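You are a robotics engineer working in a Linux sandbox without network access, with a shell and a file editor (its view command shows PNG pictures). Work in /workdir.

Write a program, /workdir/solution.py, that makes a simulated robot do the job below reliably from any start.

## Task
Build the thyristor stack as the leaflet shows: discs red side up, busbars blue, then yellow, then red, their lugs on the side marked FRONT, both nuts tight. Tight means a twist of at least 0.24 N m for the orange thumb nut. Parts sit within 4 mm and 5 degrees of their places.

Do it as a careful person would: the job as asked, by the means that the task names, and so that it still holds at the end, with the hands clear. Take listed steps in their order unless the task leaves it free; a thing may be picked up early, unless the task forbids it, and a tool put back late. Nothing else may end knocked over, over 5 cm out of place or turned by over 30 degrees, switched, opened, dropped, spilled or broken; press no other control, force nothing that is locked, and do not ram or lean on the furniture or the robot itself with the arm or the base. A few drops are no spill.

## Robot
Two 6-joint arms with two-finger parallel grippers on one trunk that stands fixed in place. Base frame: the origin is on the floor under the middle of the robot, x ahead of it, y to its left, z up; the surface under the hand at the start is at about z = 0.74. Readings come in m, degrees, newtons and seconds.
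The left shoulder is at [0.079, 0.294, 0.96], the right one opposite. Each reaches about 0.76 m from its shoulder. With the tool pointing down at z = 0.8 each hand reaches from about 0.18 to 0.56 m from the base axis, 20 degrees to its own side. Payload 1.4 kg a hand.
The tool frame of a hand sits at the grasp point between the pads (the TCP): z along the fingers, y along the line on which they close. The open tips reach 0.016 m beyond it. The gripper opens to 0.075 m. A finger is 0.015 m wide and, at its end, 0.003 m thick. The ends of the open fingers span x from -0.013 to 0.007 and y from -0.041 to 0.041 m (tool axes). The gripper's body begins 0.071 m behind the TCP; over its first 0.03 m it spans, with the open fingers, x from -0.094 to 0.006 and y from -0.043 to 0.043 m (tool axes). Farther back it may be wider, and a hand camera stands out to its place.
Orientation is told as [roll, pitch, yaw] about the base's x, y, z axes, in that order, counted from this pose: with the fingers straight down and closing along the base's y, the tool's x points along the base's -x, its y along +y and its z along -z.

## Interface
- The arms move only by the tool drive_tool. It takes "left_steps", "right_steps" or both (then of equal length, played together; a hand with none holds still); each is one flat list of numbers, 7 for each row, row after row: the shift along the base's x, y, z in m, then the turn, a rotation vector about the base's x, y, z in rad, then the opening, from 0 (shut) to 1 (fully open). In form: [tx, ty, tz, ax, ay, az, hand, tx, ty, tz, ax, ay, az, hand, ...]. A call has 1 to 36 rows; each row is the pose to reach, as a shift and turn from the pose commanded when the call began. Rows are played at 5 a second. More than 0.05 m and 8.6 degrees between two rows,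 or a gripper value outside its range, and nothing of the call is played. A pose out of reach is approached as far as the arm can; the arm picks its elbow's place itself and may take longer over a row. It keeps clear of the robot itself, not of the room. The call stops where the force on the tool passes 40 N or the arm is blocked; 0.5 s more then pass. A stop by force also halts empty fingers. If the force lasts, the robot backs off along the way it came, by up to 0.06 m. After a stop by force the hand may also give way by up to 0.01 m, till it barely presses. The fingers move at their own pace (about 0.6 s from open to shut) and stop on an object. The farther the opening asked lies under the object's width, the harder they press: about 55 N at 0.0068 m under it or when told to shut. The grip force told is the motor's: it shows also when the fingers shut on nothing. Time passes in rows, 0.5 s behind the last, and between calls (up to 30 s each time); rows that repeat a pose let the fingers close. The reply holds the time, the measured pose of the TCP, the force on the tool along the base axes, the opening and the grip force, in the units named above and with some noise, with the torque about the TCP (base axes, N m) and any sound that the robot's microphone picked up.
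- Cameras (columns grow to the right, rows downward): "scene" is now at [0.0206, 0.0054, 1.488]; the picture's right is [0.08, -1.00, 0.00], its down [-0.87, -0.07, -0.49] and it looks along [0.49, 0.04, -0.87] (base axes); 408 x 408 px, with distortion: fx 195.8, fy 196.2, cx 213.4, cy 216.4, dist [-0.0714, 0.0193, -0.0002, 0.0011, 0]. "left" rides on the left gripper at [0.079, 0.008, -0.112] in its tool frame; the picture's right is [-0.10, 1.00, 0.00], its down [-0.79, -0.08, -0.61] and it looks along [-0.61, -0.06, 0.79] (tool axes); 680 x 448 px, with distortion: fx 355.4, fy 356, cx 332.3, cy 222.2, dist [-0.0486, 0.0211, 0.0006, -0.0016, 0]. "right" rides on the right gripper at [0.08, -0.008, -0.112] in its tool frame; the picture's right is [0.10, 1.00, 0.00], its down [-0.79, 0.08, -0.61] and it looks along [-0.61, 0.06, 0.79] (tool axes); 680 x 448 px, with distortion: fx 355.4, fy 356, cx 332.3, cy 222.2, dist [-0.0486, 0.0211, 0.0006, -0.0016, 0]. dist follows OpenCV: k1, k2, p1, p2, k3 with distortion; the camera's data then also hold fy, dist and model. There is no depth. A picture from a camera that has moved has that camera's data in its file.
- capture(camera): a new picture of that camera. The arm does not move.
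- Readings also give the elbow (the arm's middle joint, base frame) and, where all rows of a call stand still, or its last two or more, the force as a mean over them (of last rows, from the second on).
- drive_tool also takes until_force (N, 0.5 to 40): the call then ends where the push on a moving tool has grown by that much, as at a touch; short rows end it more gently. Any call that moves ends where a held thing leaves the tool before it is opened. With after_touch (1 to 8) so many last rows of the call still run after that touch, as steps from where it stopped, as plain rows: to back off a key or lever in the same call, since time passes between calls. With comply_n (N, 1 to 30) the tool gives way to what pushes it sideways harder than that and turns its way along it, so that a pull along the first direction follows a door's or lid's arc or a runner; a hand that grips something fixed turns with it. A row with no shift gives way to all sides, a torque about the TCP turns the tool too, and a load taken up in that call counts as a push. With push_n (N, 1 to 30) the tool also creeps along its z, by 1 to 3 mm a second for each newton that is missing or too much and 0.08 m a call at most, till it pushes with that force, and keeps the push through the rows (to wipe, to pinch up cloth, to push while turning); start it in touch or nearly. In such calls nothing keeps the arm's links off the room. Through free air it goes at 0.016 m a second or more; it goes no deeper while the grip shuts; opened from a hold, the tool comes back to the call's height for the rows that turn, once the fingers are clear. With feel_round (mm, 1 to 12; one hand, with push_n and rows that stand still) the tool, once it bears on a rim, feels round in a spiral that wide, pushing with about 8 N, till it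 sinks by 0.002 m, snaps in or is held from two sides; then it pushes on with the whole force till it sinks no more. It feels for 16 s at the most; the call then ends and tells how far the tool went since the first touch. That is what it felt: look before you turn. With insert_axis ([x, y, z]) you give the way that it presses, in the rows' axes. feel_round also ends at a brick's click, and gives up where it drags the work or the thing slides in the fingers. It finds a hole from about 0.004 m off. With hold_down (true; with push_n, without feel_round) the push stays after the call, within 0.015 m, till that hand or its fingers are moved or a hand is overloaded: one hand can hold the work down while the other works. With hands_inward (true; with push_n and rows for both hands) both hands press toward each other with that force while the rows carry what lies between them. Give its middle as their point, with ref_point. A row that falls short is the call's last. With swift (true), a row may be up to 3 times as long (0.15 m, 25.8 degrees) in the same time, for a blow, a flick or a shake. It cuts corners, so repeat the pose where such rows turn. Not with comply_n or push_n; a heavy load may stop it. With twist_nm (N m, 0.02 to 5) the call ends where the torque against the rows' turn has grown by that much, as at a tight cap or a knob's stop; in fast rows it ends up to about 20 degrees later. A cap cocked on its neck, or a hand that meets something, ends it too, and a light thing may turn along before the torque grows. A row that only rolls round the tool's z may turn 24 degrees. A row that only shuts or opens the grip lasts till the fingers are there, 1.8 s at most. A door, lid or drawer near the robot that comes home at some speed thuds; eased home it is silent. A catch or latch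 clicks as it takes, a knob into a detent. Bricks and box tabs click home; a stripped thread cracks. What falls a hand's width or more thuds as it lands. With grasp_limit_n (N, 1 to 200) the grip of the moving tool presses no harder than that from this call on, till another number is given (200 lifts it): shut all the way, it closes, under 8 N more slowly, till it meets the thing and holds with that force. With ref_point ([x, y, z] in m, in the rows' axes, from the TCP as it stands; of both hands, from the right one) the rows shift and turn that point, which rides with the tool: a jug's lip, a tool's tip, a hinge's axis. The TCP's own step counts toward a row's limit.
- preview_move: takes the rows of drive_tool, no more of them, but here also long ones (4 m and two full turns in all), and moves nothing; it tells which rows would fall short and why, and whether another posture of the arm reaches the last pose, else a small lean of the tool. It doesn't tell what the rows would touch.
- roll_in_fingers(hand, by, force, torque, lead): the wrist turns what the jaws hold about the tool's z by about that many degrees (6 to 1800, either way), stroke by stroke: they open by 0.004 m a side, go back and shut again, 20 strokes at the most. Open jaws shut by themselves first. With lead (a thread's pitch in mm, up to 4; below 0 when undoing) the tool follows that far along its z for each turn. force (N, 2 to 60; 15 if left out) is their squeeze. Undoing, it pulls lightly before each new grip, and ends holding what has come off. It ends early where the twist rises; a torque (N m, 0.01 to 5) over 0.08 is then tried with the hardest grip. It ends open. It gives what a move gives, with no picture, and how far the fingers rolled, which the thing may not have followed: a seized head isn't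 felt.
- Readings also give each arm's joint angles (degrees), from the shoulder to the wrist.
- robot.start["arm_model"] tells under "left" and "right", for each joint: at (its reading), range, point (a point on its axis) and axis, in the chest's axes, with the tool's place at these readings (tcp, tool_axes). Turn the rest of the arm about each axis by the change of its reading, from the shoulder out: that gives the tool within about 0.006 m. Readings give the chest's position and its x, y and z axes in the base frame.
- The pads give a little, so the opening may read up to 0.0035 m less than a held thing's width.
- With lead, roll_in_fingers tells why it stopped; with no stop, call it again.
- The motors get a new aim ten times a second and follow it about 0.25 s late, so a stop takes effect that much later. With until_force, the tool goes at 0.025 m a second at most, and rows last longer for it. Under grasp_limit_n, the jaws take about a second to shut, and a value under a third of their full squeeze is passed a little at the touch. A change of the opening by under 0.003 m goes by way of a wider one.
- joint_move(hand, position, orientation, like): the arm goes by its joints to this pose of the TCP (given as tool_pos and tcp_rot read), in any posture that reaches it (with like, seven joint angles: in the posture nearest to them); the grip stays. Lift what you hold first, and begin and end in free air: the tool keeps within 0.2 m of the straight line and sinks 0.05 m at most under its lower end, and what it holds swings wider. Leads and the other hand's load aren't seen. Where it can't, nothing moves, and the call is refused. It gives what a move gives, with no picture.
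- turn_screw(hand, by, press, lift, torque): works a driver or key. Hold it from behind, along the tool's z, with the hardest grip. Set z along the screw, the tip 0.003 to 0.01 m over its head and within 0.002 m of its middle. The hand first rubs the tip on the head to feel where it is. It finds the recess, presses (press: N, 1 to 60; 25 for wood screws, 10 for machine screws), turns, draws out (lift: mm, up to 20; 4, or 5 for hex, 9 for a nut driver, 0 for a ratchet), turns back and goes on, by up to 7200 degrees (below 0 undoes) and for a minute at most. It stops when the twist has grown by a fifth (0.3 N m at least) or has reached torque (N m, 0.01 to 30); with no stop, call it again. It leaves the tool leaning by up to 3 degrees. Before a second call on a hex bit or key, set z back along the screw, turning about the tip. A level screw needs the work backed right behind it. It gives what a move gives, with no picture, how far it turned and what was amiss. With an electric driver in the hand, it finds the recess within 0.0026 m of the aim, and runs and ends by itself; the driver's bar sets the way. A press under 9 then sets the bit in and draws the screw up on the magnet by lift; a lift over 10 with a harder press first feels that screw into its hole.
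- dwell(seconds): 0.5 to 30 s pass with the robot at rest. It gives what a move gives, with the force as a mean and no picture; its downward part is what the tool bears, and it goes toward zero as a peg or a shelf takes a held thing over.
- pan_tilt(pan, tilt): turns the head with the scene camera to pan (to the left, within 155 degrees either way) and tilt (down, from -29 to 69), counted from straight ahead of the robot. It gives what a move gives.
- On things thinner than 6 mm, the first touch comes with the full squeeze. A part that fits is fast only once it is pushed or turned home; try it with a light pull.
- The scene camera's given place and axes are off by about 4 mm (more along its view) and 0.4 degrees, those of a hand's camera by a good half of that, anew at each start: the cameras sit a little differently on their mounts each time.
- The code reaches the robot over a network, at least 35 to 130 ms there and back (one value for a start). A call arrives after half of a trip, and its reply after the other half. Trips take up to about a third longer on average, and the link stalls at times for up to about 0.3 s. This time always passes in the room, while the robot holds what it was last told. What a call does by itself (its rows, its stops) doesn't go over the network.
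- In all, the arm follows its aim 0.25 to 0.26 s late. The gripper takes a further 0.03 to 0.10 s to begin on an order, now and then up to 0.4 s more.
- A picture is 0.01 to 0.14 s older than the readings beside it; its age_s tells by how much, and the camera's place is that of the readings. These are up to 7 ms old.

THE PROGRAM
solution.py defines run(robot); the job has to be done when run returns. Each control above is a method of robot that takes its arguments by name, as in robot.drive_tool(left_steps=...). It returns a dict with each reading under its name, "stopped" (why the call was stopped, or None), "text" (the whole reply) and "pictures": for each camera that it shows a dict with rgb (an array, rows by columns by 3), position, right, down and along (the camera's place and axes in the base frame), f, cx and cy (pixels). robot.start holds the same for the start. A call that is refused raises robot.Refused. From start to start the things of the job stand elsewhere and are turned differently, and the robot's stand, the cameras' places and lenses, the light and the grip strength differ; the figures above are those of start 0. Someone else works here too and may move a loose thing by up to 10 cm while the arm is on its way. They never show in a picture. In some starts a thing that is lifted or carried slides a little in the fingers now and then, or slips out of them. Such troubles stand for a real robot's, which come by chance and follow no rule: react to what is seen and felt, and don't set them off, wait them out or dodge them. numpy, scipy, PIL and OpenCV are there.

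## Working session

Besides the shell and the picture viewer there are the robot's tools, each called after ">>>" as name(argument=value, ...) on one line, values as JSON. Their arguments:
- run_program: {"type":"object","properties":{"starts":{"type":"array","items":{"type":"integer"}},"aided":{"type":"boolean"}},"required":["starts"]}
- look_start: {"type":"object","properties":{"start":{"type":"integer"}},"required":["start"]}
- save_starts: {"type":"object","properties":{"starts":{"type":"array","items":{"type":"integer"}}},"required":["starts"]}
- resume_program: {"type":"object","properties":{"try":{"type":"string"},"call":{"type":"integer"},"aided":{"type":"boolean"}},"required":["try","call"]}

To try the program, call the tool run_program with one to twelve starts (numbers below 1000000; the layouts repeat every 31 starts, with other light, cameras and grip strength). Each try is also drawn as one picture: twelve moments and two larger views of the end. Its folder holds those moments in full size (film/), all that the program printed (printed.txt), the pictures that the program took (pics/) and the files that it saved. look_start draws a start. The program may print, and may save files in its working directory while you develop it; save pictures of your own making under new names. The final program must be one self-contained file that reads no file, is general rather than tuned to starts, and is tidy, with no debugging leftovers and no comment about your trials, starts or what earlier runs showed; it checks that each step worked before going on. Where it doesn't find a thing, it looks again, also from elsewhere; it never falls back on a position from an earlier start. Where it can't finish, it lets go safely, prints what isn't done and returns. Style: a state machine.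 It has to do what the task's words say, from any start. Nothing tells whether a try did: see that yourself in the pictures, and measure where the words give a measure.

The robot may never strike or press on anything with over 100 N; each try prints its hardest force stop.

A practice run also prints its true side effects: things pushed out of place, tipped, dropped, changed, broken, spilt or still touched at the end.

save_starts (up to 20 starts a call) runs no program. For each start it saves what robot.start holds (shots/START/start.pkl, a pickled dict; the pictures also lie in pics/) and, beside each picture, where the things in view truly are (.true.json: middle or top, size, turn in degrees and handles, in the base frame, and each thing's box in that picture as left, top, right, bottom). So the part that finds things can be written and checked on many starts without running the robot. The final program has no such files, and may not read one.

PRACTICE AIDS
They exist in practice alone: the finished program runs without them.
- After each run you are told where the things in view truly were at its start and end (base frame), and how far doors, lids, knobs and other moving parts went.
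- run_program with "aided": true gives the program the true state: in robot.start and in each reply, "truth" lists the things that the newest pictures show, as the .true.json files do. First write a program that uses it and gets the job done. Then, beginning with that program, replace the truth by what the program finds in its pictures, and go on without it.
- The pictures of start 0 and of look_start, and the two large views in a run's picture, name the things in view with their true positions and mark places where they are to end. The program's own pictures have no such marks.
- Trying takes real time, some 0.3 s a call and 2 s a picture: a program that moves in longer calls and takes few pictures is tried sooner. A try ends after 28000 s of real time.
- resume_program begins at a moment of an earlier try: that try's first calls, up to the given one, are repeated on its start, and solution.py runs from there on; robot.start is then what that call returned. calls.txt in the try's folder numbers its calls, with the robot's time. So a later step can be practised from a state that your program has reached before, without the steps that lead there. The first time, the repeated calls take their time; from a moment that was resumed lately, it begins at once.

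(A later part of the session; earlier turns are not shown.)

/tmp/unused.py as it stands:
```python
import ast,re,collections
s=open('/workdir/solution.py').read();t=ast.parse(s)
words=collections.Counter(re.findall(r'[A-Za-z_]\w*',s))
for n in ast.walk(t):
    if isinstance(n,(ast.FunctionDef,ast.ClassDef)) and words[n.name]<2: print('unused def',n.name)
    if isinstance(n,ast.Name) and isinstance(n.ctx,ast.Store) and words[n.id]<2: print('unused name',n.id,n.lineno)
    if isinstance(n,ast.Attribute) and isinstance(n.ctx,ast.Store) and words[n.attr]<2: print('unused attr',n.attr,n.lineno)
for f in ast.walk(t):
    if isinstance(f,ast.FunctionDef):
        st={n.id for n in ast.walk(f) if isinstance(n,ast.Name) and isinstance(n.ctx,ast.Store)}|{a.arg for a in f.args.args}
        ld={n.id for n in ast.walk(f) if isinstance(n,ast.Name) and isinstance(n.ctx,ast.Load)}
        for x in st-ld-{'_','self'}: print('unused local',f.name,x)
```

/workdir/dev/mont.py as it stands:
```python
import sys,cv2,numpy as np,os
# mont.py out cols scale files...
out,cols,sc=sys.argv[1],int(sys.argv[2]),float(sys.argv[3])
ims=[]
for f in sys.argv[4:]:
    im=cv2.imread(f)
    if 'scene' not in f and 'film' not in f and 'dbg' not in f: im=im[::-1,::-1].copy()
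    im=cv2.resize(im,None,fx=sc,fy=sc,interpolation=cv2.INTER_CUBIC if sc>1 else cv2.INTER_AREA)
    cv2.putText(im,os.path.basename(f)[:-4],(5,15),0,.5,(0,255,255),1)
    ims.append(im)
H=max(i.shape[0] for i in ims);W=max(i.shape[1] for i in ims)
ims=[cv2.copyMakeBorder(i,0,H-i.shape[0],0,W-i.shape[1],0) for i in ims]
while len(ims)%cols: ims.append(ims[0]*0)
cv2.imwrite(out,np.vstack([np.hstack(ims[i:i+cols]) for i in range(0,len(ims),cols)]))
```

```bash
cd /workdir; grep -E "look [lr]" runs/023_start19/log.txt | tail -14 | sed 's/.*| //' | cut -c1-100; rm -f m.png; python3 dev/mont.py m.png 2 0.6 runs/023_start15/dbg_174.jpg runs/023_start15/dbg_084.jpg runs/023_start15/dbg_126.jpg runs/023_start15/dbg_150.jpg
```

```text
thum 0.85/40/4 true-est [-3.08 -8.12 -0.09] tilt 0 z 0.917 yaw -139.0
thum 0.87/15/0 true-est [-2.89 -8.16 -1.17] tilt 0 z 0.915 yaw -90.0
thum 0.88/40/8 true-est [-2.94 -8.64 -1.8 ] tilt 0 z 0.915 yaw 176.0
thum 0.82/40/2 true-est [-2.99 -8.4  -1.33] tilt 0 z 0.915 yaw 176.0
thum 0.94/35/1 true-est [-2.9  -6.83 -1.21] tilt 0 z 0.914 yaw 106.0
thum 0.93/40/10 true-est [-2.92 -6.64 -1.52] tilt 0 z 0.914 yaw 106.0
thum 1.00/11/0 true-est [-2.84 -6.55 -1.75] tilt 0 z 0.914 yaw 104.0
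thum 0.91/11/0 true-est [-2.83 -6.37 -1.73] tilt 0 z 0.914 yaw 104.0
thum 1.00/40/3 true-est [-2.82 -6.47 -1.78] tilt 0 z 0.914 yaw 104.0
thum 0.95/40/1 true-est [-2.82 -6.4  -1.45] tilt 0 z 0.914 yaw 104.0
thum 0.79/34/0 true-est [-2.9  -8.26 -1.04] tilt 0 z 0.915 yaw 176.0
thum 0.88/40/3 true-est [-3.02 -8.39 -1.22] tilt 0 z 0.915 yaw 176.0
thum 0.90/40/2 true-est [-3.02 -8.69 -1.64] tilt 0 z 0.915 yaw 176.0
thum 0.82/40/1 true-est [-2.99 -8.58 -1.27] tilt 0 z 0.915 yaw 176.0
```

View /workdir/m.png

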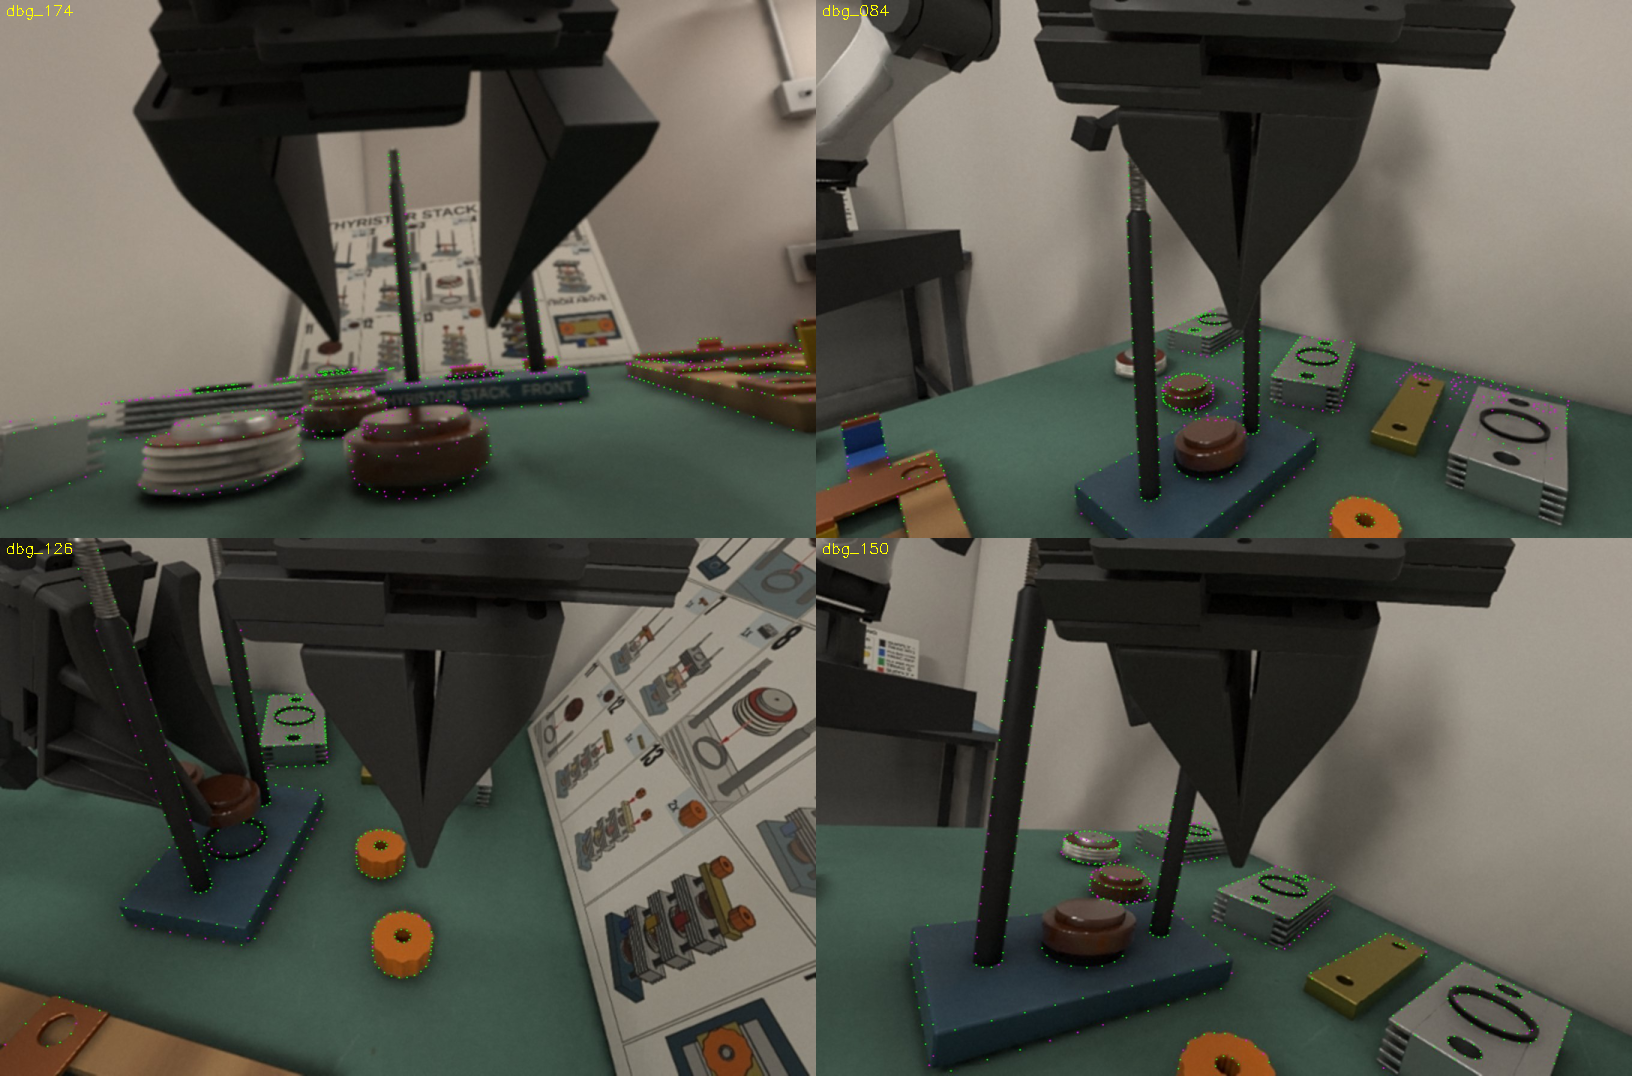

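```bash
cd /workdir; ls; ls src; grep -n "arange(1, 19)" -B25 -A25 src/m_job.py | head -120
```

```text
dev
m.png
pics
runs
shots
solution.py
src
start0
survey.py
survey2.py
t2.txt
0_header.txt
a_geometry.py
b_shapes.py
c_belief.py
d_vision.py
e_room.py
f_arm.py
g_eyes.py
h_planner.py
m_job.py
z_run.py
514-        self.watch(arm, points, np.concatenate([work[[-1]], work, [arm.aimed(), shift(z=0.05) @ work[-1]]]))
515-        self.travel(arm, shift(z=HOVER) @ work[-1], opened(width, TO_TAKE))
516-        nut.slack, self.strokes = nut.free(spread(0.5, 3, 2, 0)), 0
517-        self.eyes.look(arm.partner)
518-        self.eyes.look(arm)
519-        arm.follow([self.on_nut(self.turns[0])], 0.2)
520-        arm.load_point = PAD
521-        return self.run_down if self.over_bar(nut) > NEAR_BAR or len(self.stack) <= len(LEAFLET) else self.tighten
522-
523-    def twist(self, turns, grip, torque, press=0.0):
524-        """Take hold of the nut, turn it, let go and go back. Tells whether it came to a stop.
525-
526-        A firm grip may slide onto the flats of the nut first, so its stop counts only if going on stops again.
527-        """
528-        arm, nut, opening = self.move.arm, self.move.thing, opened(self.move.width, 11 * MM)
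529-        self.strokes += 1
530-        if self.strokes > MOST_STROKES:
531-            raise Trouble('the nut does not come tight')
532-        arm.settle(self.on_nut(turns[0]), 2 * MM, tries=2)
533-        arm.fingers(0.0, grasp_limit_n=grip)
534-        if not -5 * MM < arm.opening - self.move.width < 2.5 * MM:
535-            raise Trouble('the fingers missed the nut')
536-        start, rod = arm.hand.world(), self.rod_place(nut)
537-        stop = arm.play(arm.hand.joints(self.on_nut(turns[1:]))[0], force=-press * EZ, twist_nm=torque)
538-        if stop and grip == FIRM_GRIP:
539:            onward = rod @ turn(2, -np.arange(1, 19) * SLOW_TURN) @ inv(rod) @ arm.aimed()
540-            stop = arm.play(arm.hand.joints(onward)[0], twist_nm=torque)
541-        turned = -step_between(start, arm.hand.world())[5]
542-        self.turned += turned
543-        nut.T[2, 3] -= min(PITCH * turned / (2 * np.pi), self.over_bar(nut) + NEAR_BAR)
544-        self.belief.loosen(self.foot, spread(0.2, 0, 0, 0.2))
545-        if press:
546-            arm.exert(0 * EZ)
547-        arm.fingers(opening, grasp_limit_n=FULL_GRIP)
548-        back = self.turns[0] @ turn(2, np.linspace(-turned, 0, int(abs(turned) / NOTCH) + 2))
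549-        arm.play(arm.hand.joints(self.on_nut(back))[0])
550-        return bool(stop)
551-
552-    def run_down(self):
553-        """Quick strokes with a light grip. The first nut must stop short of the clamp bar, or it would tip it."""
554-        nut, alone = self.move.thing, len(self.stack) <= len(LEAFLET)
555-        for _ in range(3):
556-            if alone and self.over_bar(nut) < NEAR_BAR:
557-                return self.leave_nut
558-            press = 1.0 if nut.T[2, 3] > ROD_TOP - LEAD_IN - MM else 0.0
559-            if self.twist(self.turns, LIGHT_GRIP, SNUG, press):
560-                return self.leave_nut if alone else self.tighten
561-        self.eyes.look(self.move.arm.partner)
562-        return self.tighten if self.over_bar(nut) < -NEAR_BAR / 2 and not alone else self.run_down
563-
564-    def tighten(self):
```

```bash
cd /workdir; sed -i 's/np.arange(1, 19) \* SLOW_TURN/np.arange(1, 27) * SLOW_TURN/' src/m_job.py; grep -n "SLOW_TURN" src/*.py; cat src/0_header.txt; cat src/m_job.py
```

```text
src/m_job.py:9:SNUG, TIGHT, SLOW_TURN = 0.22, 0.42, 0.8 * DEG
src/m_job.py:539:            onward = rod @ turn(2, -np.arange(1, 27) * SLOW_TURN) @ inv(rod) @ arm.aimed()
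src/m_job.py:566:        slowly = self.turns[0] @ turn(2, -np.arange(37) * SLOW_TURN)
"""Builds the thyristor stack of the leaflet with two arms, and tightens both thumb nuts.

Seeing: each part has a model of its edges and colours, which is laid onto the pictures of the hand cameras. One Kalman
filter holds the places of all things together with the errors of the soft arms and of the cameras' mounts.

Planning: grips, regrips and ways through the air are chosen anew for each part, from that belief.

Doing: the class Job is a state machine. Its usual way is

    survey > search > read_foot > choose > fetch > bring > lower > check > choose ...        for the stack
    choose > fetch > bring > thread > choose > reach_nut > run_down > tighten > leave_nut    for each nut

and then finish. A part that no grip can take straight to its seat goes through set_aside or haul first. A step that
fails its check raises Trouble, which leads to recover, and after too many in a row to give_up.
"""
# ---------------------------------------------------------------- the job

NUT = 'thumb nut'
LEAFLET = ['insulator', 'blue busbar', 'cooling block', 'disc', 'yellow busbar', 'cooling block', 'disc',
           'red busbar', 'cooling block', 'insulator', 'clamp bar', NUT, NUT]
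APPROACH, PRESS = 12 * MM, 4.0
PITCH, LEAD_IN, NEAR_BAR = 1.25 * MM, 5.5 * MM, 0.6 * MM
LIGHT_GRIP, FIRM_GRIP, FULL_GRIP = 10, 35, 200
SNUG, TIGHT, SLOW_TURN = 0.22, 0.42, 0.8 * DEG
MOST_FAILURES, MOST_DETOURS, MOST_STROKES = 12, 16, 45


class Job:
    """A state machine: each state does one step, checks it, and names the next state."""

    def __init__(self, robot):
        self.robot, self.belief = robot, Belief()
        self.shapes = {shape.name: shape for shape in (
            foot_shape(), disc_shape(), block_shape(), insulator_shape(), bar_shape(), nut_shape(),
            busbar_shape('blue', -22), busbar_shape('yellow', 0), busbar_shape('red', 22), rest_shape())}
        self.arms = left, right = [Arm(robot, self.belief, side) for side in ('left', 'right')]
        left.partner, right.partner = right, left
        stock = [shape for name, shape in self.shapes.items() for _ in range(LEAFLET.count(name) or 1)]
        self.room = Room(self.belief, stock, np.array([arm.hand.place[:3, 3] for arm in self.arms]))
        self.eyes, self.planner = Eyes(self.belief, self.room), Planner(self.room, self.arms)
        self.foot, self.stack, self.to_turn, self.move = self.room.things[0], [], [], None
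        self.views = self.detours = self.failures = self.misfits = self.strokes = self.turned = self.record = 0
        for arm in self.arms:
            self.eyes.calibrate(arm, arm.picture)

    # ------------------------------------------------------------ helpers

    def travel(self, arm, goal, opening=None):
        """Bring an arm to a pose through free air, slowly where it is tight."""
        opening = arm.opening if arm.held else arm.asked if opening is None else opening
        tight = self.planner.gaps(arm, goal[None], opening)[0] < CLEAR
        entry = self.planner.way_out(arm, goal, opening) if tight else goal
        if length(arm.aimed(), entry) > 0.02 or abs(opening - arm.opening) > 3 * MM:
            arm.follow(self.planner.route(arm, entry, opening), 0.6 if arm.held else 1.0,
                       opening=None if arm.held else opening)
        if tight:
            arm.settle(entry, 3 * MM, tries=2)
            arm.follow([goal], 0.3)

    def make_way(self, arm, work):
        """Send the other arm home if it stands near the poses that this one will work in."""
        busy = balls(arm.hand.frames(arm.hand.joints(np.array(work))[0]))
        if apart(arm.partner.balls(), busy)[0] < 2 * FAR:
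            self.travel(arm.partner, arm.partner.home, 0.0)

    def watch(self, arm, points, work):
        """Let the other hand's camera look at some points while this arm works in some poses."""
        pose = self.planner.viewpoint(arm.partner, points, self.room.others(self.move.thing), work)
        self.travel(arm.partner, arm.partner.home if pose is None else pose, 0.0)

    def inspect(self, arm, points, **how):
        """Send the other arm home, and bring this one's camera to where it sees some points, if it can get there."""
        self.travel(arm.partner, arm.partner.home, 0.0)
        pose = self.planner.viewpoint(arm, points, self.room.others(), **how)
        if pose is not None:
            self.travel(arm, pose, 0.0)

    def seat(self):
        """The frame that the next part is laid by, its place in that frame, and the height it comes down from."""
        foot, shape = self.foot, self.shapes[LEAFLET[len(self.stack) - 1]]
        if shape.name == NUT:
            taken = self.stack[-1].shape.name == NUT
            return foot, shift(-np.sign(self.stack[-1].T[0, 3]) * ROD_X if taken else -ROD_X, 0, ROD_TOP), 7 * MM
        if not shape.symmetry:
            return self.stack[-1], shift(z=self.stack[-1].shape.height), 7 * MM
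        height = sum(thing.shape.height for thing in self.stack)
        return foot, shift(z=height), ROD_TOP + 4 * MM - height

    def hold(self, move):
        """The thing now rides with the hand; it may slide, and swing about the line between the pads."""
        arm, G = move.arm, move.grip
        swing = np.r_[np.cross(carry(G, PAD)[0], G[:3, 1]), G[:3, 1]] * 3 * DEG
        slack = adjoint(G) * [2 * MM, 0.5 * MM, 2 * MM, 0.8 * DEG, 0, 0.8 * DEG]
        self.belief.put(move.thing, inv(G), np.c_[slack, swing * (1 if move.thing.shape.symmetry else 0.5)], arm.hand)
        move.thing.slack = 3 * np.c_[slack, swing]
        arm.held, arm.hand.load, arm.gripped = move.thing, move.thing.shape.weight, arm.opening
        arm.load_point = carry(inv(G), move.thing.shape.middle[None])

    def raise_clear(self, arm):
        """Lift the held thing over its neighbours, or off the rods."""
        thing = arm.held
        holes = carry(inv(self.foot.world()) @ thing.world(), HOLES * (thing.shape.symmetry > 0))
        if thing.shape.name != NUT and norm((holes[:, None] - HOLES)[..., :2]).min() < 12 * MM:
            height = ROD_TOP + 15 * MM - holes[:, 2].min()
        else:
            height = np.clip(TABLE + 0.3 - thing.world()[2, 3], 0, HOVER + 10 * MM)
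        poses = shift(z=np.linspace(0, max(height, 0), 9)) @ arm.aimed()
        q, ok = arm.hand.joints(poses, DEG, 8 * DEG)
        reached = np.logical_and.accumulate(ok & (apart(balls(arm.hand.frames(q)), arm.partner.balls()) > CLEAR)).sum()
        arm.follow([poses[max(reached - 1, 0)]], 0.25, force=thing.shape.weight * EZ)

    def release(self, arm, T, sigma, parent=None):
        """The held thing now lies at T."""
        thing, arm.held, arm.hand.load = arm.held, None, 0.0
        thing.slack = None
        self.belief.put(thing, T, thing.free(sigma), parent)

    def let_go(self, arm, T, sigma, parent=None):
        """Hand the weight over, open the fingers a little and draw back."""
        opening = opened(self.move.width, TO_LEAVE if self.move.hold else TO_TAKE)
        self.release(arm, T, sigma, parent)
        arm.play(np.tile(arm.aim, (3, 1)), force=0 * EZ)
        arm.fingers(opening, grasp_limit_n=FULL_GRIP)
        arm.follow([self.planner.way_out(arm, arm.aimed(), opening)], 0.3)

    def withdraw(self, arm):
        """Let go of whatever is between the fingers, and back out of a tight place."""
        opening = opened(arm.opening, TO_LEAVE) if arm.asked < arm.opening - 2 * MM else arm.asked
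        arm.play(np.tile(arm.aim, (4, 1)), opening, force=0 * EZ, grasp_limit_n=FULL_GRIP)
        if self.planner.gaps(arm, arm.aimed()[None], opening)[0] < FAR:
            arm.follow([self.planner.way_out(arm, arm.aimed(), opening)], 0.3)

    def wiggle(self, arm, place, radius):
        """Let the held thing rub round a place, so that it finds its way in."""
        k = np.arange(1, 31)
        size = radius * np.clip(np.minimum(k / 4, (30 - k) / 20), 0, 1)
        twist = turn(2, 0.6 * size / ROD_X * np.sin(0.55 * k) * (arm.held.shape.symmetry > 0))
        poses = place @ shift(size * np.cos(0.9 * k), size * np.sin(0.9 * k)) @ twist @ inv(arm.held.T)
        arm.play(arm.hand.joints(poses)[0])

    # ------------------------------------------------------------ states: finding things

    def head_pictures(self):
        yield self.robot.capture(camera='scene')['pictures']['scene']
        for pan in (0, 30, -30):
            self.robot.pan_tilt(pan=pan, tilt=58)
            yield self.robot.capture(camera='scene')['pictures']['scene']

    def survey(self):
        """Measure the bench with the head camera, and again when the arms are out of its way."""
        eyes, first = self.eyes, self.robot.start['pictures']['scene']
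        if not eyes.find_mat(first) and not any(map(eyes.find_mat, self.head_pictures())):
            raise Trouble('the bench is not seen')
        for arm in self.arms:
            homes = shift(0.26, arm.sign * np.arange(0.36, 0.15, -0.04), 1.02) @ tool_axes(0.0, 10 * DEG)
            gaps = self.room.from_walls(balls(arm.hand.frames(arm.hand.joints(homes)[0]))) - BALL_RADII
            arm.home = homes[np.minimum(gaps.min(1), 40 * MM).argmax()]
            self.travel(arm, arm.home, 0.0)
        for data in self.head_pictures():
            if eyes.find_mat(data) and eyes.find_leaflet(data):
                break
        self.room.search_anew()
        return self.search

    def search(self):
        """Look at one more part of the bench, till all is found or all is seen. At first each hand looks twice."""
        room, lost, owed = self.room, self.room.lost(), self.room.looks_owed()
        if not (lost and owed.any()) and (self.stack or self.views >= 4):
            self.views = 0
            return self.choose if self.stack else self.read_foot
        last = lost[0].middle() if lost and self.stack else room.patches.mean(0) * [1, 0, 1]
        arm = sorted(self.arms, key=lambda arm: -np.sign(last[1]) * arm.sign)[self.views // 2 % 2]
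        distances = norm(room.patches[:, None] - room.patches)
        cost = norm(room.patches[:, :2] - last[:2]) + 0.5 * norm(room.patches - arm.hand.place[:3, 3])
        best = (cost - 0.03 * np.sqrt((distances < 0.07) @ owed ** 2) + (owed == 0)).argmin()
        self.views += 1
        room.visits += distances[best] < 0.09
        self.inspect(arm, room.patches[distances[best] < (0.09 if self.stack else 0.16)][::3] + 0.025 * EZ,
                     above=0.22 if self.foot.lost() else 0.06, facing=EZ + 0.4 * around(7)[3 * self.views % 7])
        self.eyes.look_round(arm)
        return self.search

    def examine(self):
        """A thing that was found lying askew must look right to both hands' cameras."""
        thing = next(thing for thing in self.room.others() if thing.in_doubt)
        thing.in_doubt, sightings = False, 0
        for arm in sorted(self.arms, key=lambda arm: length(arm.aimed(), arm.home)):
            if not thing.lost():
                self.inspect(arm, carry(thing.world(), thing.shape.spots[:, :3] + thing.shape.spots[:, 3:6] * MM),
                             facing=EZ + 0.4 * arm.sign * EY)
                sightings += thing in self.eyes.look(arm)
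        self.detours += thing.in_doubt
        if sightings < 1 + (self.failures < 3):
            self.room.lose(thing)
            raise Trouble(f'the {thing.shape.name} is not seen clearly')
        return self.choose

    def read_foot(self):
        """The front of the foot is its lettered side: the near one, unless that is blank."""
        foot = self.foot
        if foot.lost():
            raise Trouble('the foot is not found')
        face = np.stack(grid(spaced(-56, 56, 1), [-38], spaced(5, 11, 1)), 1) * MM
        arm = min(self.arms, key=lambda arm: (inv(foot.T) @ arm.hand.place)[1, 3])
        self.inspect(arm, carry(foot.T, face[::29]), above=0.05, facing=-foot.T[:3, 1])
        lettered = self.eyes.lettered(arm, carry(foot.T, face)) if foot in self.eyes.look(arm) else None
        if lettered is None:
            raise Trouble('the side of the foot is not seen')
        if not lettered:
            self.belief.put(foot, foot.T @ turn(2, np.pi), spread(2, 0.2, 0.15, 2))
        self.stack.append(foot)
        return self.choose

    # ------------------------------------------------------------ states: stacking

    def leaves(self, part, things):
        """The ways to hold a part at its seat, among some things."""
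        base, place, lift = self.seat()
        seat, shape = base.world() @ place, part.shape
        if shape.name == NUT:
            return self.planner.wrenches(part, seat)
        return self.planner.holds(part, seat, TO_LEAVE, lift + APPROACH, things, not shape.symmetry)

    def plan(self, part):
        """The next move of a part toward its seat."""
        return self.planner.transfer(part, self.leaves(part, self.room.others(part)), 2 + 3 * self.detours)

    def dislodge(self, thing):
        """A move for a thing that none of its usual grips reaches."""
        return self.planner.haul(thing) or self.planner.right(thing) or self.planner.shove(thing)

    def make_room(self, part):
        """Think loose things away, the nearest first, till the part can be moved; then clear that way."""
        room, planner = self.room, self.planner
        centre = part.middle() if self.leaves(part, room.others(part)) else self.foot.middle()
        loose = [thing for thing in room.others(part, *self.stack) if thing.shape.grips]
        loose.sort(key=lambda thing: norm(thing.middle() - centre) - thing.shape.radius)
        for count in (1, 3, len(loose)):
            room.thought_away = loose[:count]
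            move = self.plan(part) or not planner.takes(part) and self.dislodge(part)
            room.thought_away = []
            if move:
                points = swept(move)
                gaps = {thing: thing.shape.field(carry(inv(thing.world()), points)).min() for thing in loose[:count]}
                for thing in sorted(gaps, key=gaps.get)[:3]:
                    clearing = gaps[thing] < 30 * MM and (planner.put_away(thing, points) or self.dislodge(thing))
                    if clearing:
                        return clearing

    def best_move(self, parts):
        """Move a part toward its seat; failing that, bring one within reach, clear a way for one, or push one."""
        planner, stuck = self.planner, [part for part in parts if not self.planner.takes(part)]
        return (cheapest(self.plan(part) for part in parts if part not in stuck)
                or cheapest(planner.haul(part) or planner.right(part) for part in stuck)
                or cheapest(planner.shove(part) for part in stuck if part.askew() and self.detours % 4 < 2)
                or cheapest(map(self.make_room, parts))
                or cheapest(planner.right(part) or planner.shove(part) for part in parts if part.parent is None))
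< truncated lines 261-384 >
...s @ inv(thing.T)
        self.make_way(arm, arm.hand.frames(np.linspace(arm.aim, arm.hand.joints(work[3])[0], 5))[:, 6])
        self.travel(arm, shift(z=APPROACH) @ work[0])
        work = np.concatenate([work, [self.planner.way_out(arm, work[1], arm.opening)]])
        if thing.shape.name == NUT:
            turns = self.planner.stroke(arm, thing, places[1], move.grip)[0]
            work = np.concatenate([work, places[1] @ turns @ move.grip])
        self.watch(arm, points, work)
        return self.thread if thing.shape.name == NUT else self.lower

    def over_seat(self, height):
        return shift(z=height) @ self.seat()[0].world() @ self.place

    def marks(self):
        return HOLES if self.move.thing.shape.symmetry else HOLES * 0.3

    def short_of(self, height):
        """How far the held part hangs above a height over its seat."""
        return (carry(self.move.thing.world(), self.marks()) - carry(self.over_seat(height), self.marks()))[:, 2].max()

    def line_up(self):
        lift, arm, thing = self.seat()[2], self.move.arm, self.move.thing
        for height, tolerance in ((lift + 5 * MM, 2 * MM), (lift, 0.8 * MM)):
            seen = self.eyes.look_both(arm, thing)
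            if not set(seen) & set(self.stack) or length(thing.world(), self.over_seat(height)) > 2:
                raise Trouble('the stack is not seen under the part')
            arm.settle(self.over_seat(height) @ inv(thing.T), tolerance, carry(thing.T, self.marks()))

    def sink(self, height, allowed, pace):
        """Let the held part down to a height over its seat, working it in where it catches."""
        arm, thing = self.move.arm, self.move.thing
        arm.follow([self.over_seat(height) @ inv(thing.T)], pace)
        for radius, lag in ((2.5 * MM, allowed - 2.5 * MM), (4 * MM, allowed - 1.5 * MM)):
            if self.short_of(height) > lag:
                self.wiggle(arm, self.over_seat(height), radius)
        if self.short_of(height) > allowed:
            self.eyes.look_both(arm, thing)
            if self.short_of(height) > allowed:
                self.misfits += height < 0
                raise Trouble(f'the {thing.shape.name} does not go down')

    def lower(self):
        """Line the part up with its seat, let it down, and let go."""
        lift = self.seat()[2]
        self.line_up()
        for height, pace in ((lift - 12 * MM, 0.12), (lift - 45 * MM, 0.2)):
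            if height > 5 * MM:
                self.sink(height, 6 * MM, pace)
        self.sink(-2.5 * MM, (7 if self.move.thing.shape.symmetry else 6) * MM, 0.2 if lift > 20 * MM else 0.12)
        self.let_go(self.move.arm, self.seated(), spread(1.5, 1.5, 2, 2), self.foot)
        self.belief.loosen(self.foot, spread(0.5, 0, 0, 0.5))
        return self.check

    def seated(self):
        base, level, _ = self.seat()
        return inv(self.foot.world()) @ base.world() @ level @ turn(2, yaw_of(self.place))

    def sits(self, thing):
        off = inv(self.seated()) @ thing.T
        return norm(off[:2, 3]) < 3.5 * MM and abs(off[2, 3]) < 2 * MM and off[2, 2] > np.cos(3.5 * DEG)

    def sightings(self, thing):
        """How many cameras see a part that was put on the stack."""
        self.belief.put(thing, self.seated(), thing.free(spread(1.5, 1.5, 2.5, 2)), self.foot)
        thing.slack = thing.free(PUSH)
        seen, thing.slack = self.eyes.look_both(self.move.arm, thing), None
        return seen.count(thing)

    def check(self):
        """Both cameras must see that the part sits; in doubt, they look again from nearer. If not, it is taken up."""
        arm, thing = self.move.arm, self.move.thing
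        if self.sightings(thing) == 2 and self.sits(thing):
            return self.done_with(thing)
        points = carry(thing.world(), thing.shape.spots[:, :3] + thing.shape.spots[:, 3:6] * MM)
        self.inspect(arm, points, facing=2 * EZ - self.foot.T[:3, 1])
        self.watch(arm, points, arm.aimed()[None])
        if not self.sightings(thing):
            matches = np.concatenate([np.equal(*self.eyes.colours(viewer, thing)) for viewer in self.arms])
            if matches.sum() < 0.4 * len(matches):
                self.room.lose(thing)
                raise Trouble(f'the {thing.shape.name} is not on the stack')
        if not self.sits(thing):
            self.misfits += 1
            raise Trouble(f'the {thing.shape.name} does not sit in its place')
        return self.done_with(thing)

    def review(self):
        """Where a part will not fit, the round one under it may be out of its ring: uncover that and check it again."""
        upper = [thing for thing in self.room.others(*self.stack) if thing.parent is self.foot]
        clearing = upper and self.planner.put_away(upper[0], carry(self.foot.T, self.foot.shape.corners))
        if clearing and self.detours < MOST_DETOURS:
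            self.move = clearing
            return self.fetch
        self.misfits, self.move = 0, self.move._replace(thing=self.stack.pop())
        self.place = np.eye(4)
        return self.check

    def done_with(self, thing):
        self.stack.append(thing)
        self.misfits = 0
        if len(self.stack) > self.record:
            self.record, self.detours, self.failures, self.planner.whim = len(self.stack), 0, 0, 0
        return self.choose

    # ------------------------------------------------------------ states: the nuts

    def thread(self):
        """Slip the held nut over the end of its rod, and give it a first turn."""
        (foot, place, _), arm, nut = self.seat(), self.move.arm, self.move.thing
        self.line_up()
        self.sink(-LEAD_IN - 2 * MM, 6.5 * MM, 0.1)
        arm.exert(-0.7 * EZ)
        start = self.over_seat(-LEAD_IN)
        turns = self.planner.stroke(arm, nut, start, self.move.grip)[0]
        arm.play(arm.hand.joints(start @ turns @ inv(nut.T))[0], grasp_limit_n=LIGHT_GRIP)
        self.let_go(arm, shift(z=-LEAD_IN) @ place, spread(0.3, 1, 0.3, 0), foot)
        if nut not in self.eyes.look(arm) + self.eyes.look(arm.partner):
            self.inspect(arm, carry(nut.world(), nut.shape.clumps[:, 0]))
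            if nut not in self.eyes.look(arm) and np.equal(*self.eyes.colours(arm, nut)).sum() < 3:
                self.room.lose(nut)
                raise Trouble('the nut is not on its rod')
        self.to_turn.append(nut)
        return self.done_with(nut)

    def rod_place(self, nut):
        return self.foot.world() @ shift(np.sign(nut.T[0, 3]) * ROD_X, 0, nut.T[2, 3])

    def on_nut(self, turns):
        return self.rod_place(self.move.thing) @ turns @ self.move.grip

    def bar(self):
        return self.stack[LEAFLET.index('clamp bar') + 1]

    def over_bar(self, nut):
        """How far a nut stands over the clamp bar, were that level."""
        return nut.T[2, 3] - self.bar().T[2, 3] - self.bar().shape.height

    def reach_nut(self):
        """Put the open fingers round a nut on its rod, with the other hand's camera watching."""
        nut = self.to_turn[0]
        holds = self.planner.wrenches(nut, self.rod_place(nut))
        if not holds:
            raise Trouble('no hand can turn the nut')
        arm, (grip, width, cost) = holds[0].arm, nut.shape.grips[holds[0].grip]
        self.move = Move(cost, nut, arm, grip, width, nut.world(), True, holds[0])
        self.turns = self.planner.stroke(arm, nut, self.rod_place(nut), grip)[0]
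        work = self.on_nut(self.turns[::-1])
        points = np.vstack([carry(thing.world(), thing.shape.clumps[:, 0]) for thing in (nut, nut, self.bar())])
        self.watch(arm, points, np.concatenate([work[[-1]], work, [arm.aimed(), shift(z=0.05) @ work[-1]]]))
        self.travel(arm, shift(z=HOVER) @ work[-1], opened(width, TO_TAKE))
        nut.slack, self.strokes = nut.free(spread(0.5, 3, 2, 0)), 0
        self.eyes.look(arm.partner)
        self.eyes.look(arm)
        arm.follow([self.on_nut(self.turns[0])], 0.2)
        arm.load_point = PAD
        return self.run_down if self.over_bar(nut) > NEAR_BAR or len(self.stack) <= len(LEAFLET) else self.tighten

    def twist(self, turns, grip, torque, press=0.0):
        """Take hold of the nut, turn it, let go and go back. Tells whether it came to a stop.

        A firm grip may slide onto the flats of the nut first, so its stop counts only if going on stops again.
        """
        arm, nut, opening = self.move.arm, self.move.thing, opened(self.move.width, 11 * MM)
        self.strokes += 1
        if self.strokes > MOST_STROKES:
            raise Trouble('the nut does not come tight')
        arm.settle(self.on_nut(turns[0]), 2 * MM, tries=2)
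        arm.fingers(0.0, grasp_limit_n=grip)
        if not -5 * MM < arm.opening - self.move.width < 2.5 * MM:
            raise Trouble('the fingers missed the nut')
        start, rod = arm.hand.world(), self.rod_place(nut)
        stop = arm.play(arm.hand.joints(self.on_nut(turns[1:]))[0], force=-press * EZ, twist_nm=torque)
        if stop and grip == FIRM_GRIP:
            onward = rod @ turn(2, -np.arange(1, 27) * SLOW_TURN) @ inv(rod) @ arm.aimed()
            stop = arm.play(arm.hand.joints(onward)[0], twist_nm=torque)
        turned = -step_between(start, arm.hand.world())[5]
        self.turned += turned
        nut.T[2, 3] -= min(PITCH * turned / (2 * np.pi), self.over_bar(nut) + NEAR_BAR)
        self.belief.loosen(self.foot, spread(0.2, 0, 0, 0.2))
        if press:
            arm.exert(0 * EZ)
        arm.fingers(opening, grasp_limit_n=FULL_GRIP)
        back = self.turns[0] @ turn(2, np.linspace(-turned, 0, int(abs(turned) / NOTCH) + 2))
        arm.play(arm.hand.joints(self.on_nut(back))[0])
        return bool(stop)

    def run_down(self):
        """Quick strokes with a light grip. The first nut must stop short of the clamp bar, or it would tip it."""
        nut, alone = self.move.thing, len(self.stack) <= len(LEAFLET)
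        for _ in range(3):
            if alone and self.over_bar(nut) < NEAR_BAR:
                return self.leave_nut
            press = 1.0 if nut.T[2, 3] > ROD_TOP - LEAD_IN - MM else 0.0
            if self.twist(self.turns, LIGHT_GRIP, SNUG, press):
                return self.leave_nut if alone else self.tighten
        self.eyes.look(self.move.arm.partner)
        return self.tighten if self.over_bar(nut) < -NEAR_BAR / 2 and not alone else self.run_down

    def tighten(self):
        """Turn slowly with a firm grip, up to the torque."""
        slowly = self.turns[0] @ turn(2, -np.arange(37) * SLOW_TURN)
        return self.leave_nut if self.twist(slowly, FIRM_GRIP, TIGHT) else self.run_down

    def leave_nut(self):
        """Draw back, and see that the nut is down. If it had to be tightened, the other one is tried again."""
        arm, nut = self.move.arm, self.move.thing
        arm.follow([self.planner.way_out(arm, arm.aimed(), arm.opening)], 0.3)
        self.belief.loosen(nut, spread(0, 1, 0, 0))
        self.eyes.look(arm)
        self.eyes.look(arm.partner)
        nut.slack = None
        if self.over_bar(nut) > 3 * NEAR_BAR:
            raise Trouble('the nut is not down on the clamp bar')
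        again = self.turned > 20 * DEG and self.detours < MOST_DETOURS
        self.to_turn = [other for other in self.stack[-2:] if again and other.shape is nut.shape and other is not nut]
        self.turned, self.detours = 0, self.detours + 1
        return self.choose

    # ------------------------------------------------------------ states: troubles and the end

    def react(self, trouble):
        print(f'Trouble: {trouble}.')
        self.failures += 1
        self.planner.whim = min(self.failures, 3)
        return self.recover if self.failures <= MOST_FAILURES else self.give_up

    def recover(self):
        """Back out of a step that went wrong. A part in the hand gets another go, or is put down to be taken anew."""
        if not len(self.room.patches):
            return self.survey
        for arm in self.arms:
            if arm.dropped():
                return self.after_drop
            if length(arm.aimed(), arm.hand.world()) > 0.6:
                arm.follow([arm.hand.world()], 0.5)
            if arm.held:
                self.raise_clear(arm)
                self.eyes.look(arm)
                if self.failures > 1:
                    self.travel(arm.partner, arm.partner.home, 0.0)
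                swung = length(inv(arm.held.T), self.move.grip) > 2
                if self.move.final and self.failures % 3 and not swung and not self.foot.lost():
                    return self.bring
                self.move = self.planner.put_back(self.move) or self.move
                return self.bring if self.move.final else self.set_aside
        for arm in self.arms:
            self.withdraw(arm)
        for thing in self.room.things:
            thing.slack = None
        for arm in sorted(self.arms, key=lambda arm: length(arm.aimed(), arm.home)):
            self.travel(arm, arm.home, 0.0)
        if self.room.lost():
            self.room.search_anew()
        return self.choose

    def after_drop(self):
        """A part has slipped out. Over its seat it may have fallen into place; otherwise it must be sought."""
        arm, thing = self.move.arm, self.move.thing
        over_seat = self.move.final and norm((thing.world() - self.move.goal)[:2, 3]) < 12 * MM
        if over_seat and thing.shape.name != NUT:
            self.release(arm, self.seated(), spread(3, 2, 4, 3), self.foot)
            self.withdraw(arm)
            return self.check
        self.release(arm, thing.world(), np.zeros(6))
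        self.room.lose(thing)
        self.withdraw(arm)
        return self.choose

    def give_up(self):
        """Put down what is held, draw back, and tell what is left undone."""
        for arm in [arm for arm in self.arms if arm.home is not None]:
            with suppress(Trouble):
                if arm.held and not arm.dropped():
                    self.raise_clear(arm)
                    self.move = self.planner.put_back(self.move) or self.move._replace(final=True)
                    if not self.move.final:
                        self.set_aside()
            with suppress(Trouble):
                if arm.held and not arm.dropped():
                    poses = shift(z=-np.arange(60) * 5 * MM) @ arm.aimed()
                    arm.follow([poses[np.argmin(self.planner.gaps(arm, poses) > 2 * MM)]], 0.2)
            with suppress(Trouble):
                arm.held = None
                self.withdraw(arm)
                self.travel(arm, arm.home)
        missing = LEAFLET[max(len(self.stack) - 1, 0):]
        print(f'Not done. Not on the stack: {", ".join(missing) or "nothing"}. '
              f'Nuts not tight: {missing.count(NUT) + len(self.to_turn)}.')

    def finish(self):
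        for arm in self.arms:
            self.travel(arm, arm.home)
        print('The stack is built, and both nuts are tight.')
```

```bash
cd /workdir; cat dev/final.py; cat src/z_run.py; grep -n "def play" -A60 src/f_arm.py
```

```text
import glob,ast
parts=[open(f).read().strip('\n')+'\n' for f in sorted(glob.glob('/workdir/src/[a-z]_*.py'))]
src=open('/workdir/src/0_header.txt').read()+'\n'+'\n\n'.join(parts)
ast.parse(src);open('/workdir/solution.py','w').write(src);print(len(src.splitlines()),'lines')
def run(robot):
    job = Job(robot)
    state = job.survey
    while state:
        try:
            state = state()
        except Trouble as trouble:
            state = job.react(trouble)
75:    def play(self, joints, opening=None, force=None, **options):
76-        """Play joint readings as rows, while what the tool exerts goes over to a force. Tells of a stop."""
77-        change = 0 * self.force if force is None else force - self.force
78-        ramp = min(max(3, norm(change) / 0.8), len(joints))
79-        forces = self.force + np.minimum(np.arange(1, len(joints) + 1) / ramp, 1)[:, None] * change
80-        openings = np.broadcast_to(self.asked if opening is None else opening, len(joints))
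81-        leads = [self.lead_on(change) for change in np.diff(np.vstack([self.aim, joints]), axis=0)]
82-        poses = self.hand.place @ chain(joints + self.trim + leads + self.give(joints, forces))[:, 6]
83-        for part in np.array_split(np.arange(len(poses)), (len(poses) - 1) // MOST_ROWS + 1):
84-            rows = np.c_[step_between(self.command, poses[part]), np.clip(openings[part] / FULL_OPENING, 0, 1)]
85-            try:
86-                reply = self.robot.drive_tool(**{self.side + '_steps': rows.ravel().tolist()}, **options)
87-            except self.robot.Refused as refusal:
88-                raise Trouble(f'a move was refused ({refusal})')
89-            last = part[-1]
90-            self.command, self.aim, self.asked, self.force = poses[last], joints[last], openings[last], forces[last]
91-            self.take(reply)
92-            self.partner.take(reply)
93-            if reply['stopped']:
94-                self.command, self.aim = self.reading, self.hand.q
95-                self.trim, self.lead = -self.give(self.aim, self.force), np.zeros(6)
96-            if self.dropped():
97-                raise Trouble(f'the {self.held.shape.name} slipped out')
98-            if reply['stopped']:
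99-                return reply['stopped']
100-            if any(key.startswith(self.side + ' hand out of reach') for key in reply):
101-                self.aim = self.hand.q
102-                self.command = self.hand.place @ chain(self.aim + self.trim + self.give(self.aim, self.force))[6]
103-                raise Trouble(f'the {self.side} arm was held back')
104-
105-    def follow(self, way, pace=1.0, **options):
106-        """Go through poses in straight lines."""
107-        poses = np.concatenate([eased(A, B, pace) for A, B in zip([self.aimed(), *way], way)])
108-        joints, ok = self.hand.joints(poses, 0.5 * DEG, 6 * DEG)
109-        if not ok[-1]:
110-            raise Trouble(f'the {self.side} arm does not reach that far')
111-        stop = self.play(joints, **options)
112-        if stop:
113-            raise Trouble(f'the {self.side} arm was stopped ({stop})')
114-
115-    def correction(self, point):
116-        """The small change of the joints that does most to bring a point of the tool to where it is aimed."""
117-        frames = chain(self.aim)
118-        places, axes = joint_lines(frames)
119-        J = np.vstack([np.cross(axes, carry(frames[6], point[None]) - places).T, 50 * MM * axes.T])
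120-        return np.linalg.solve(J.T @ J + (20 * MM) ** 2 * np.eye(6), J.T @ J @ (self.aim - self.hand.q))
121-
122-    def settle(self, T, tolerance, points=PAD, tries=5):
123-        """Trim the commands, in free air, until some points of the tool are where T has them."""
124-        if length(self.aimed(), T) > 0.15:
125-            self.follow([T], 0.3)
126-        q = self.hand.joints(T)[0]
127-        for _ in range(tries):
128-            miss = carry(self.hand.world(), points) - carry(T, points)
129-            if norm(miss * [1, 1, 0.6]).max() < tolerance:
130-                break
131-            change = self.correction(points.mean(0))
132-            self.lead_on(0.5 * change)
133-            self.trim = np.clip(self.trim + 0.6 * change, -5 * DEG, 5 * DEG)
134-            self.play(q[None])
135-        return norm(carry(self.hand.world(), points) - carry(T, points)).max()
```

```bash
cd /workdir; python3 dev/final.py; python3 /tmp/unused.py 2>&1 | tail; grep -n -i "truth\|debug\|dbg\|open(\|imwrite\|print(" solution.py; awk 'length>120' solution.py | wc -l; python3 -m pyflakes solution.py 2>&1 | head; cp solution.py /tmp/final_v1.py; rm -rf /tmp/src_v1; cp -r src /tmp/src_v1; grep -n "#" solution.py | grep -v -- "------" | head -60
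```

```text
2601 lines
unused def __call__
unused local outline eye
unused local put_back take
2520:        print(f'Trouble: {trouble}.')
2585:        print(f'Not done. Not on the stack: {", ".join(missing) or "nothing"}. '
2591:        print('The stack is built, and both nuts are tight.')
0
python3.13: No module named pyflakes
193:# Two shades of each colour against the mat: the logarithms of red to green, of blue to green and of the brightness.
```

```bash
cd /workdir; grep -n "def outline" -A22 solution.py; grep -n "def put_back" -A22 solution.py; sed -n 1,40p solution.py
```

```text
310:    def outline(self, eye):
311-        """Edge points that face an eye: their places, their directions and their darker sides."""
312-        E = self.edges
313-        view = eye - E[:, :3]
314-        view /= norm(view)[:, None]
315-        a, b = (view * E[:, 6:9]).sum(1), (view * E[:, 9:12]).sum(1)
316-        sharp = np.where(E[:, 12:15].any(1), a > 0.15, (a > 0) | (b > 0))
317-        found = [E[np.where(E[:, 15] > 0, (a > 0) ^ (b > 0), sharp)][:, [0, 1, 2, 3, 4, 5, 12, 13, 14]]]
318-        centre, radius, dark = self.drums[:, :3], self.drums[:, 3:4], self.drums[:, 4:]
319-        toward = (eye - centre) * [1, 1, 0]
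320-        cosine = np.minimum(radius / norm(toward)[:, None], 0.99)
321-        toward /= norm(toward)[:, None]
322-        for side in (1, -1):
323-            out = toward * cosine + side * np.cross(EZ, toward) * np.sqrt(1 - cosine ** 2)
324-            found.append(np.c_[centre + radius * out, 0 * out + EZ, out * dark])
325-        return np.vstack(found)
326-
327-
328-def mat_shape(half, viewers):
329-    """The mat on the bench. A side that none of the viewers stands before may have a wall."""
330-    s = Shape('mat', 0, 2 * np.pi, 0.0)
331-    s.hulls.append(box_corners(np.r_[-half, -0.04], np.r_[half, -0.01]))
332-    s.paint('mat', ([0], [0], [0]))
--
943:    def outline(self, eye):
944-        return self.rows
945-
946-
947-# ---------------------------------------------------------------- keeping clear of things
948-
949-FAR, NOWHERE, BATCH = 20 * MM, -9.0, 100
950-BARE, UNSEEN, ODD = 0, 1, 3
951-TRUNK = np.eye(4), np.array([-0.3, -0.5, 0]), np.array([0.165, 0.5, 0.95])
952-HAND_BALLS = np.array([[0, 25, -5, 27], [0, -25, -5, 27], [-25, 25, -42, 40], [-25, -25, -42, 40], [-45, 0, -85, 68],
953-                       [-44, 0, -140, 38], [-44, 0, -180, 38], [87, 0, -122, 30], [35, 0, -125, 25]]) * MM
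954-WRIST_BALLS = np.array([[74, 0, 0, 40], [74, 0, 45, 42], [74, 0, 78, 42], [25, 0, 38, 42]]) * MM
955-ARM_RADII = np.r_[WRIST_BALLS[:, 3], np.array([45, 45, 48, 50, 55]) * MM]
956-BALL_RADII = np.r_[HAND_BALLS[:, 3], ARM_RADII]
957-
958-
959-class Thing(Frame):
960-    """A shape at an uncertain place. One that is lost lies far below the spot where it was last known."""
961-
962-    def __init__(self, belief, shape):
963-        super().__init__(belief, shift(0.45, 0, NOWHERE) @ turn(2, -np.pi / 2), np.zeros(6))
964-        self.shape, self.slack, self.met, self.in_doubt = shape, None, False, False
965-
1767:    def put_back(self, move):
1768-        """A move that sets a held thing down, where one of the hands can take it again."""
1769-        if move.hold is None:
1770-            return move
1771-        thing, spots = move.thing, self.free_spots(move.thing, 300 if move.thing.shape.symmetry else 50)
1772-        twin = thing.shape.grips[move.hold.grip][0] @ inv(move.grip)
1773-        move = move._replace(final=False)
1774-        return cheapest(move._replace(cost=cost + 3 * norm(place[:3, 3] - thing.middle()), goal=place @ twin)
1775-                        for cost, take, place in self.best_at(thing, spots, [move.hold], TO_TAKE) if cost < np.inf)
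1776-
1777-    def unhandy(self, thing, points):
1778-        """The cost of leaving a thing at some points of the bench: far from the arms, or hemmed in."""
1779-        room = self.room
1780-        skin = np.vstack([carry(other.world(), other.shape.clumps[:, 0]) for other in room.others(thing)])
1781-        space = np.min([cKDTree(skin[:, :2]).query(points[:, :2])[0], room.from_walls(points) - 50 * MM,
1782-                        room.inside(points)], 0) - thing.shape.radius
1783-        reach = norm(points[:, None, :2] - room.shoulders[:, :2]).min(1)
1784-        return np.maximum(40 * MM - space, 0) / (10 * MM) + np.maximum(reach - 0.45, 0) / (20 * MM)
1785-
1786-    def right(self, thing):
1787-        """A move that takes a thing any way it can be taken, and lays it down as upright as the hand can turn it."""
1788-        room, shape, others, count = self.room, thing.shape, self.room.others(thing), 40000
1789-        skin, uniform, moves = shape.clumps.reshape(-1, 3), self.random.uniform, []
"""Builds the thyristor stack of the leaflet with two arms, and tightens both thumb nuts.

Seeing: each part has a model of its edges and colours, which is laid onto the pictures of the hand cameras. One Kalman
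filter holds the places of all things together with the errors of the soft arms and of the cameras' mounts.

Planning: grips, regrips and ways through the air are chosen anew for each part, from that belief.

Doing: the class Job is a state machine. Its usual way is

    survey > search > read_foot > choose > fetch > bring > lower > check > choose ...        for the stack
    choose > fetch > bring > thread > choose > reach_nut > run_down > tighten > leave_nut    for each nut

and then finish. A part that no grip can take straight to its seat goes through set_aside or haul first. A step that
fails its check raises Trouble, which leads to recover, and after too many in a row to give_up.
"""

from collections import namedtuple
from contextlib import suppress
from functools import cached_property

import cv2
import numpy as np
from scipy import ndimage
from scipy.sparse.csgraph import dijkstra
from scipy.spatial import ConvexHull, cKDTree
from scipy.spatial.transform import Rotation

MM, DEG = 1e-3, np.pi / 180
EX, EY, EZ = np.eye(3)
TABLE = 0.74


class Trouble(Exception):
    """A step did not work out."""


# ---------------------------------------------------------------- rigid motions

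def shift(x=0.0, y=0.0, z=0.0):
    x, y, z = np.broadcast_arrays(x, y, z)
```

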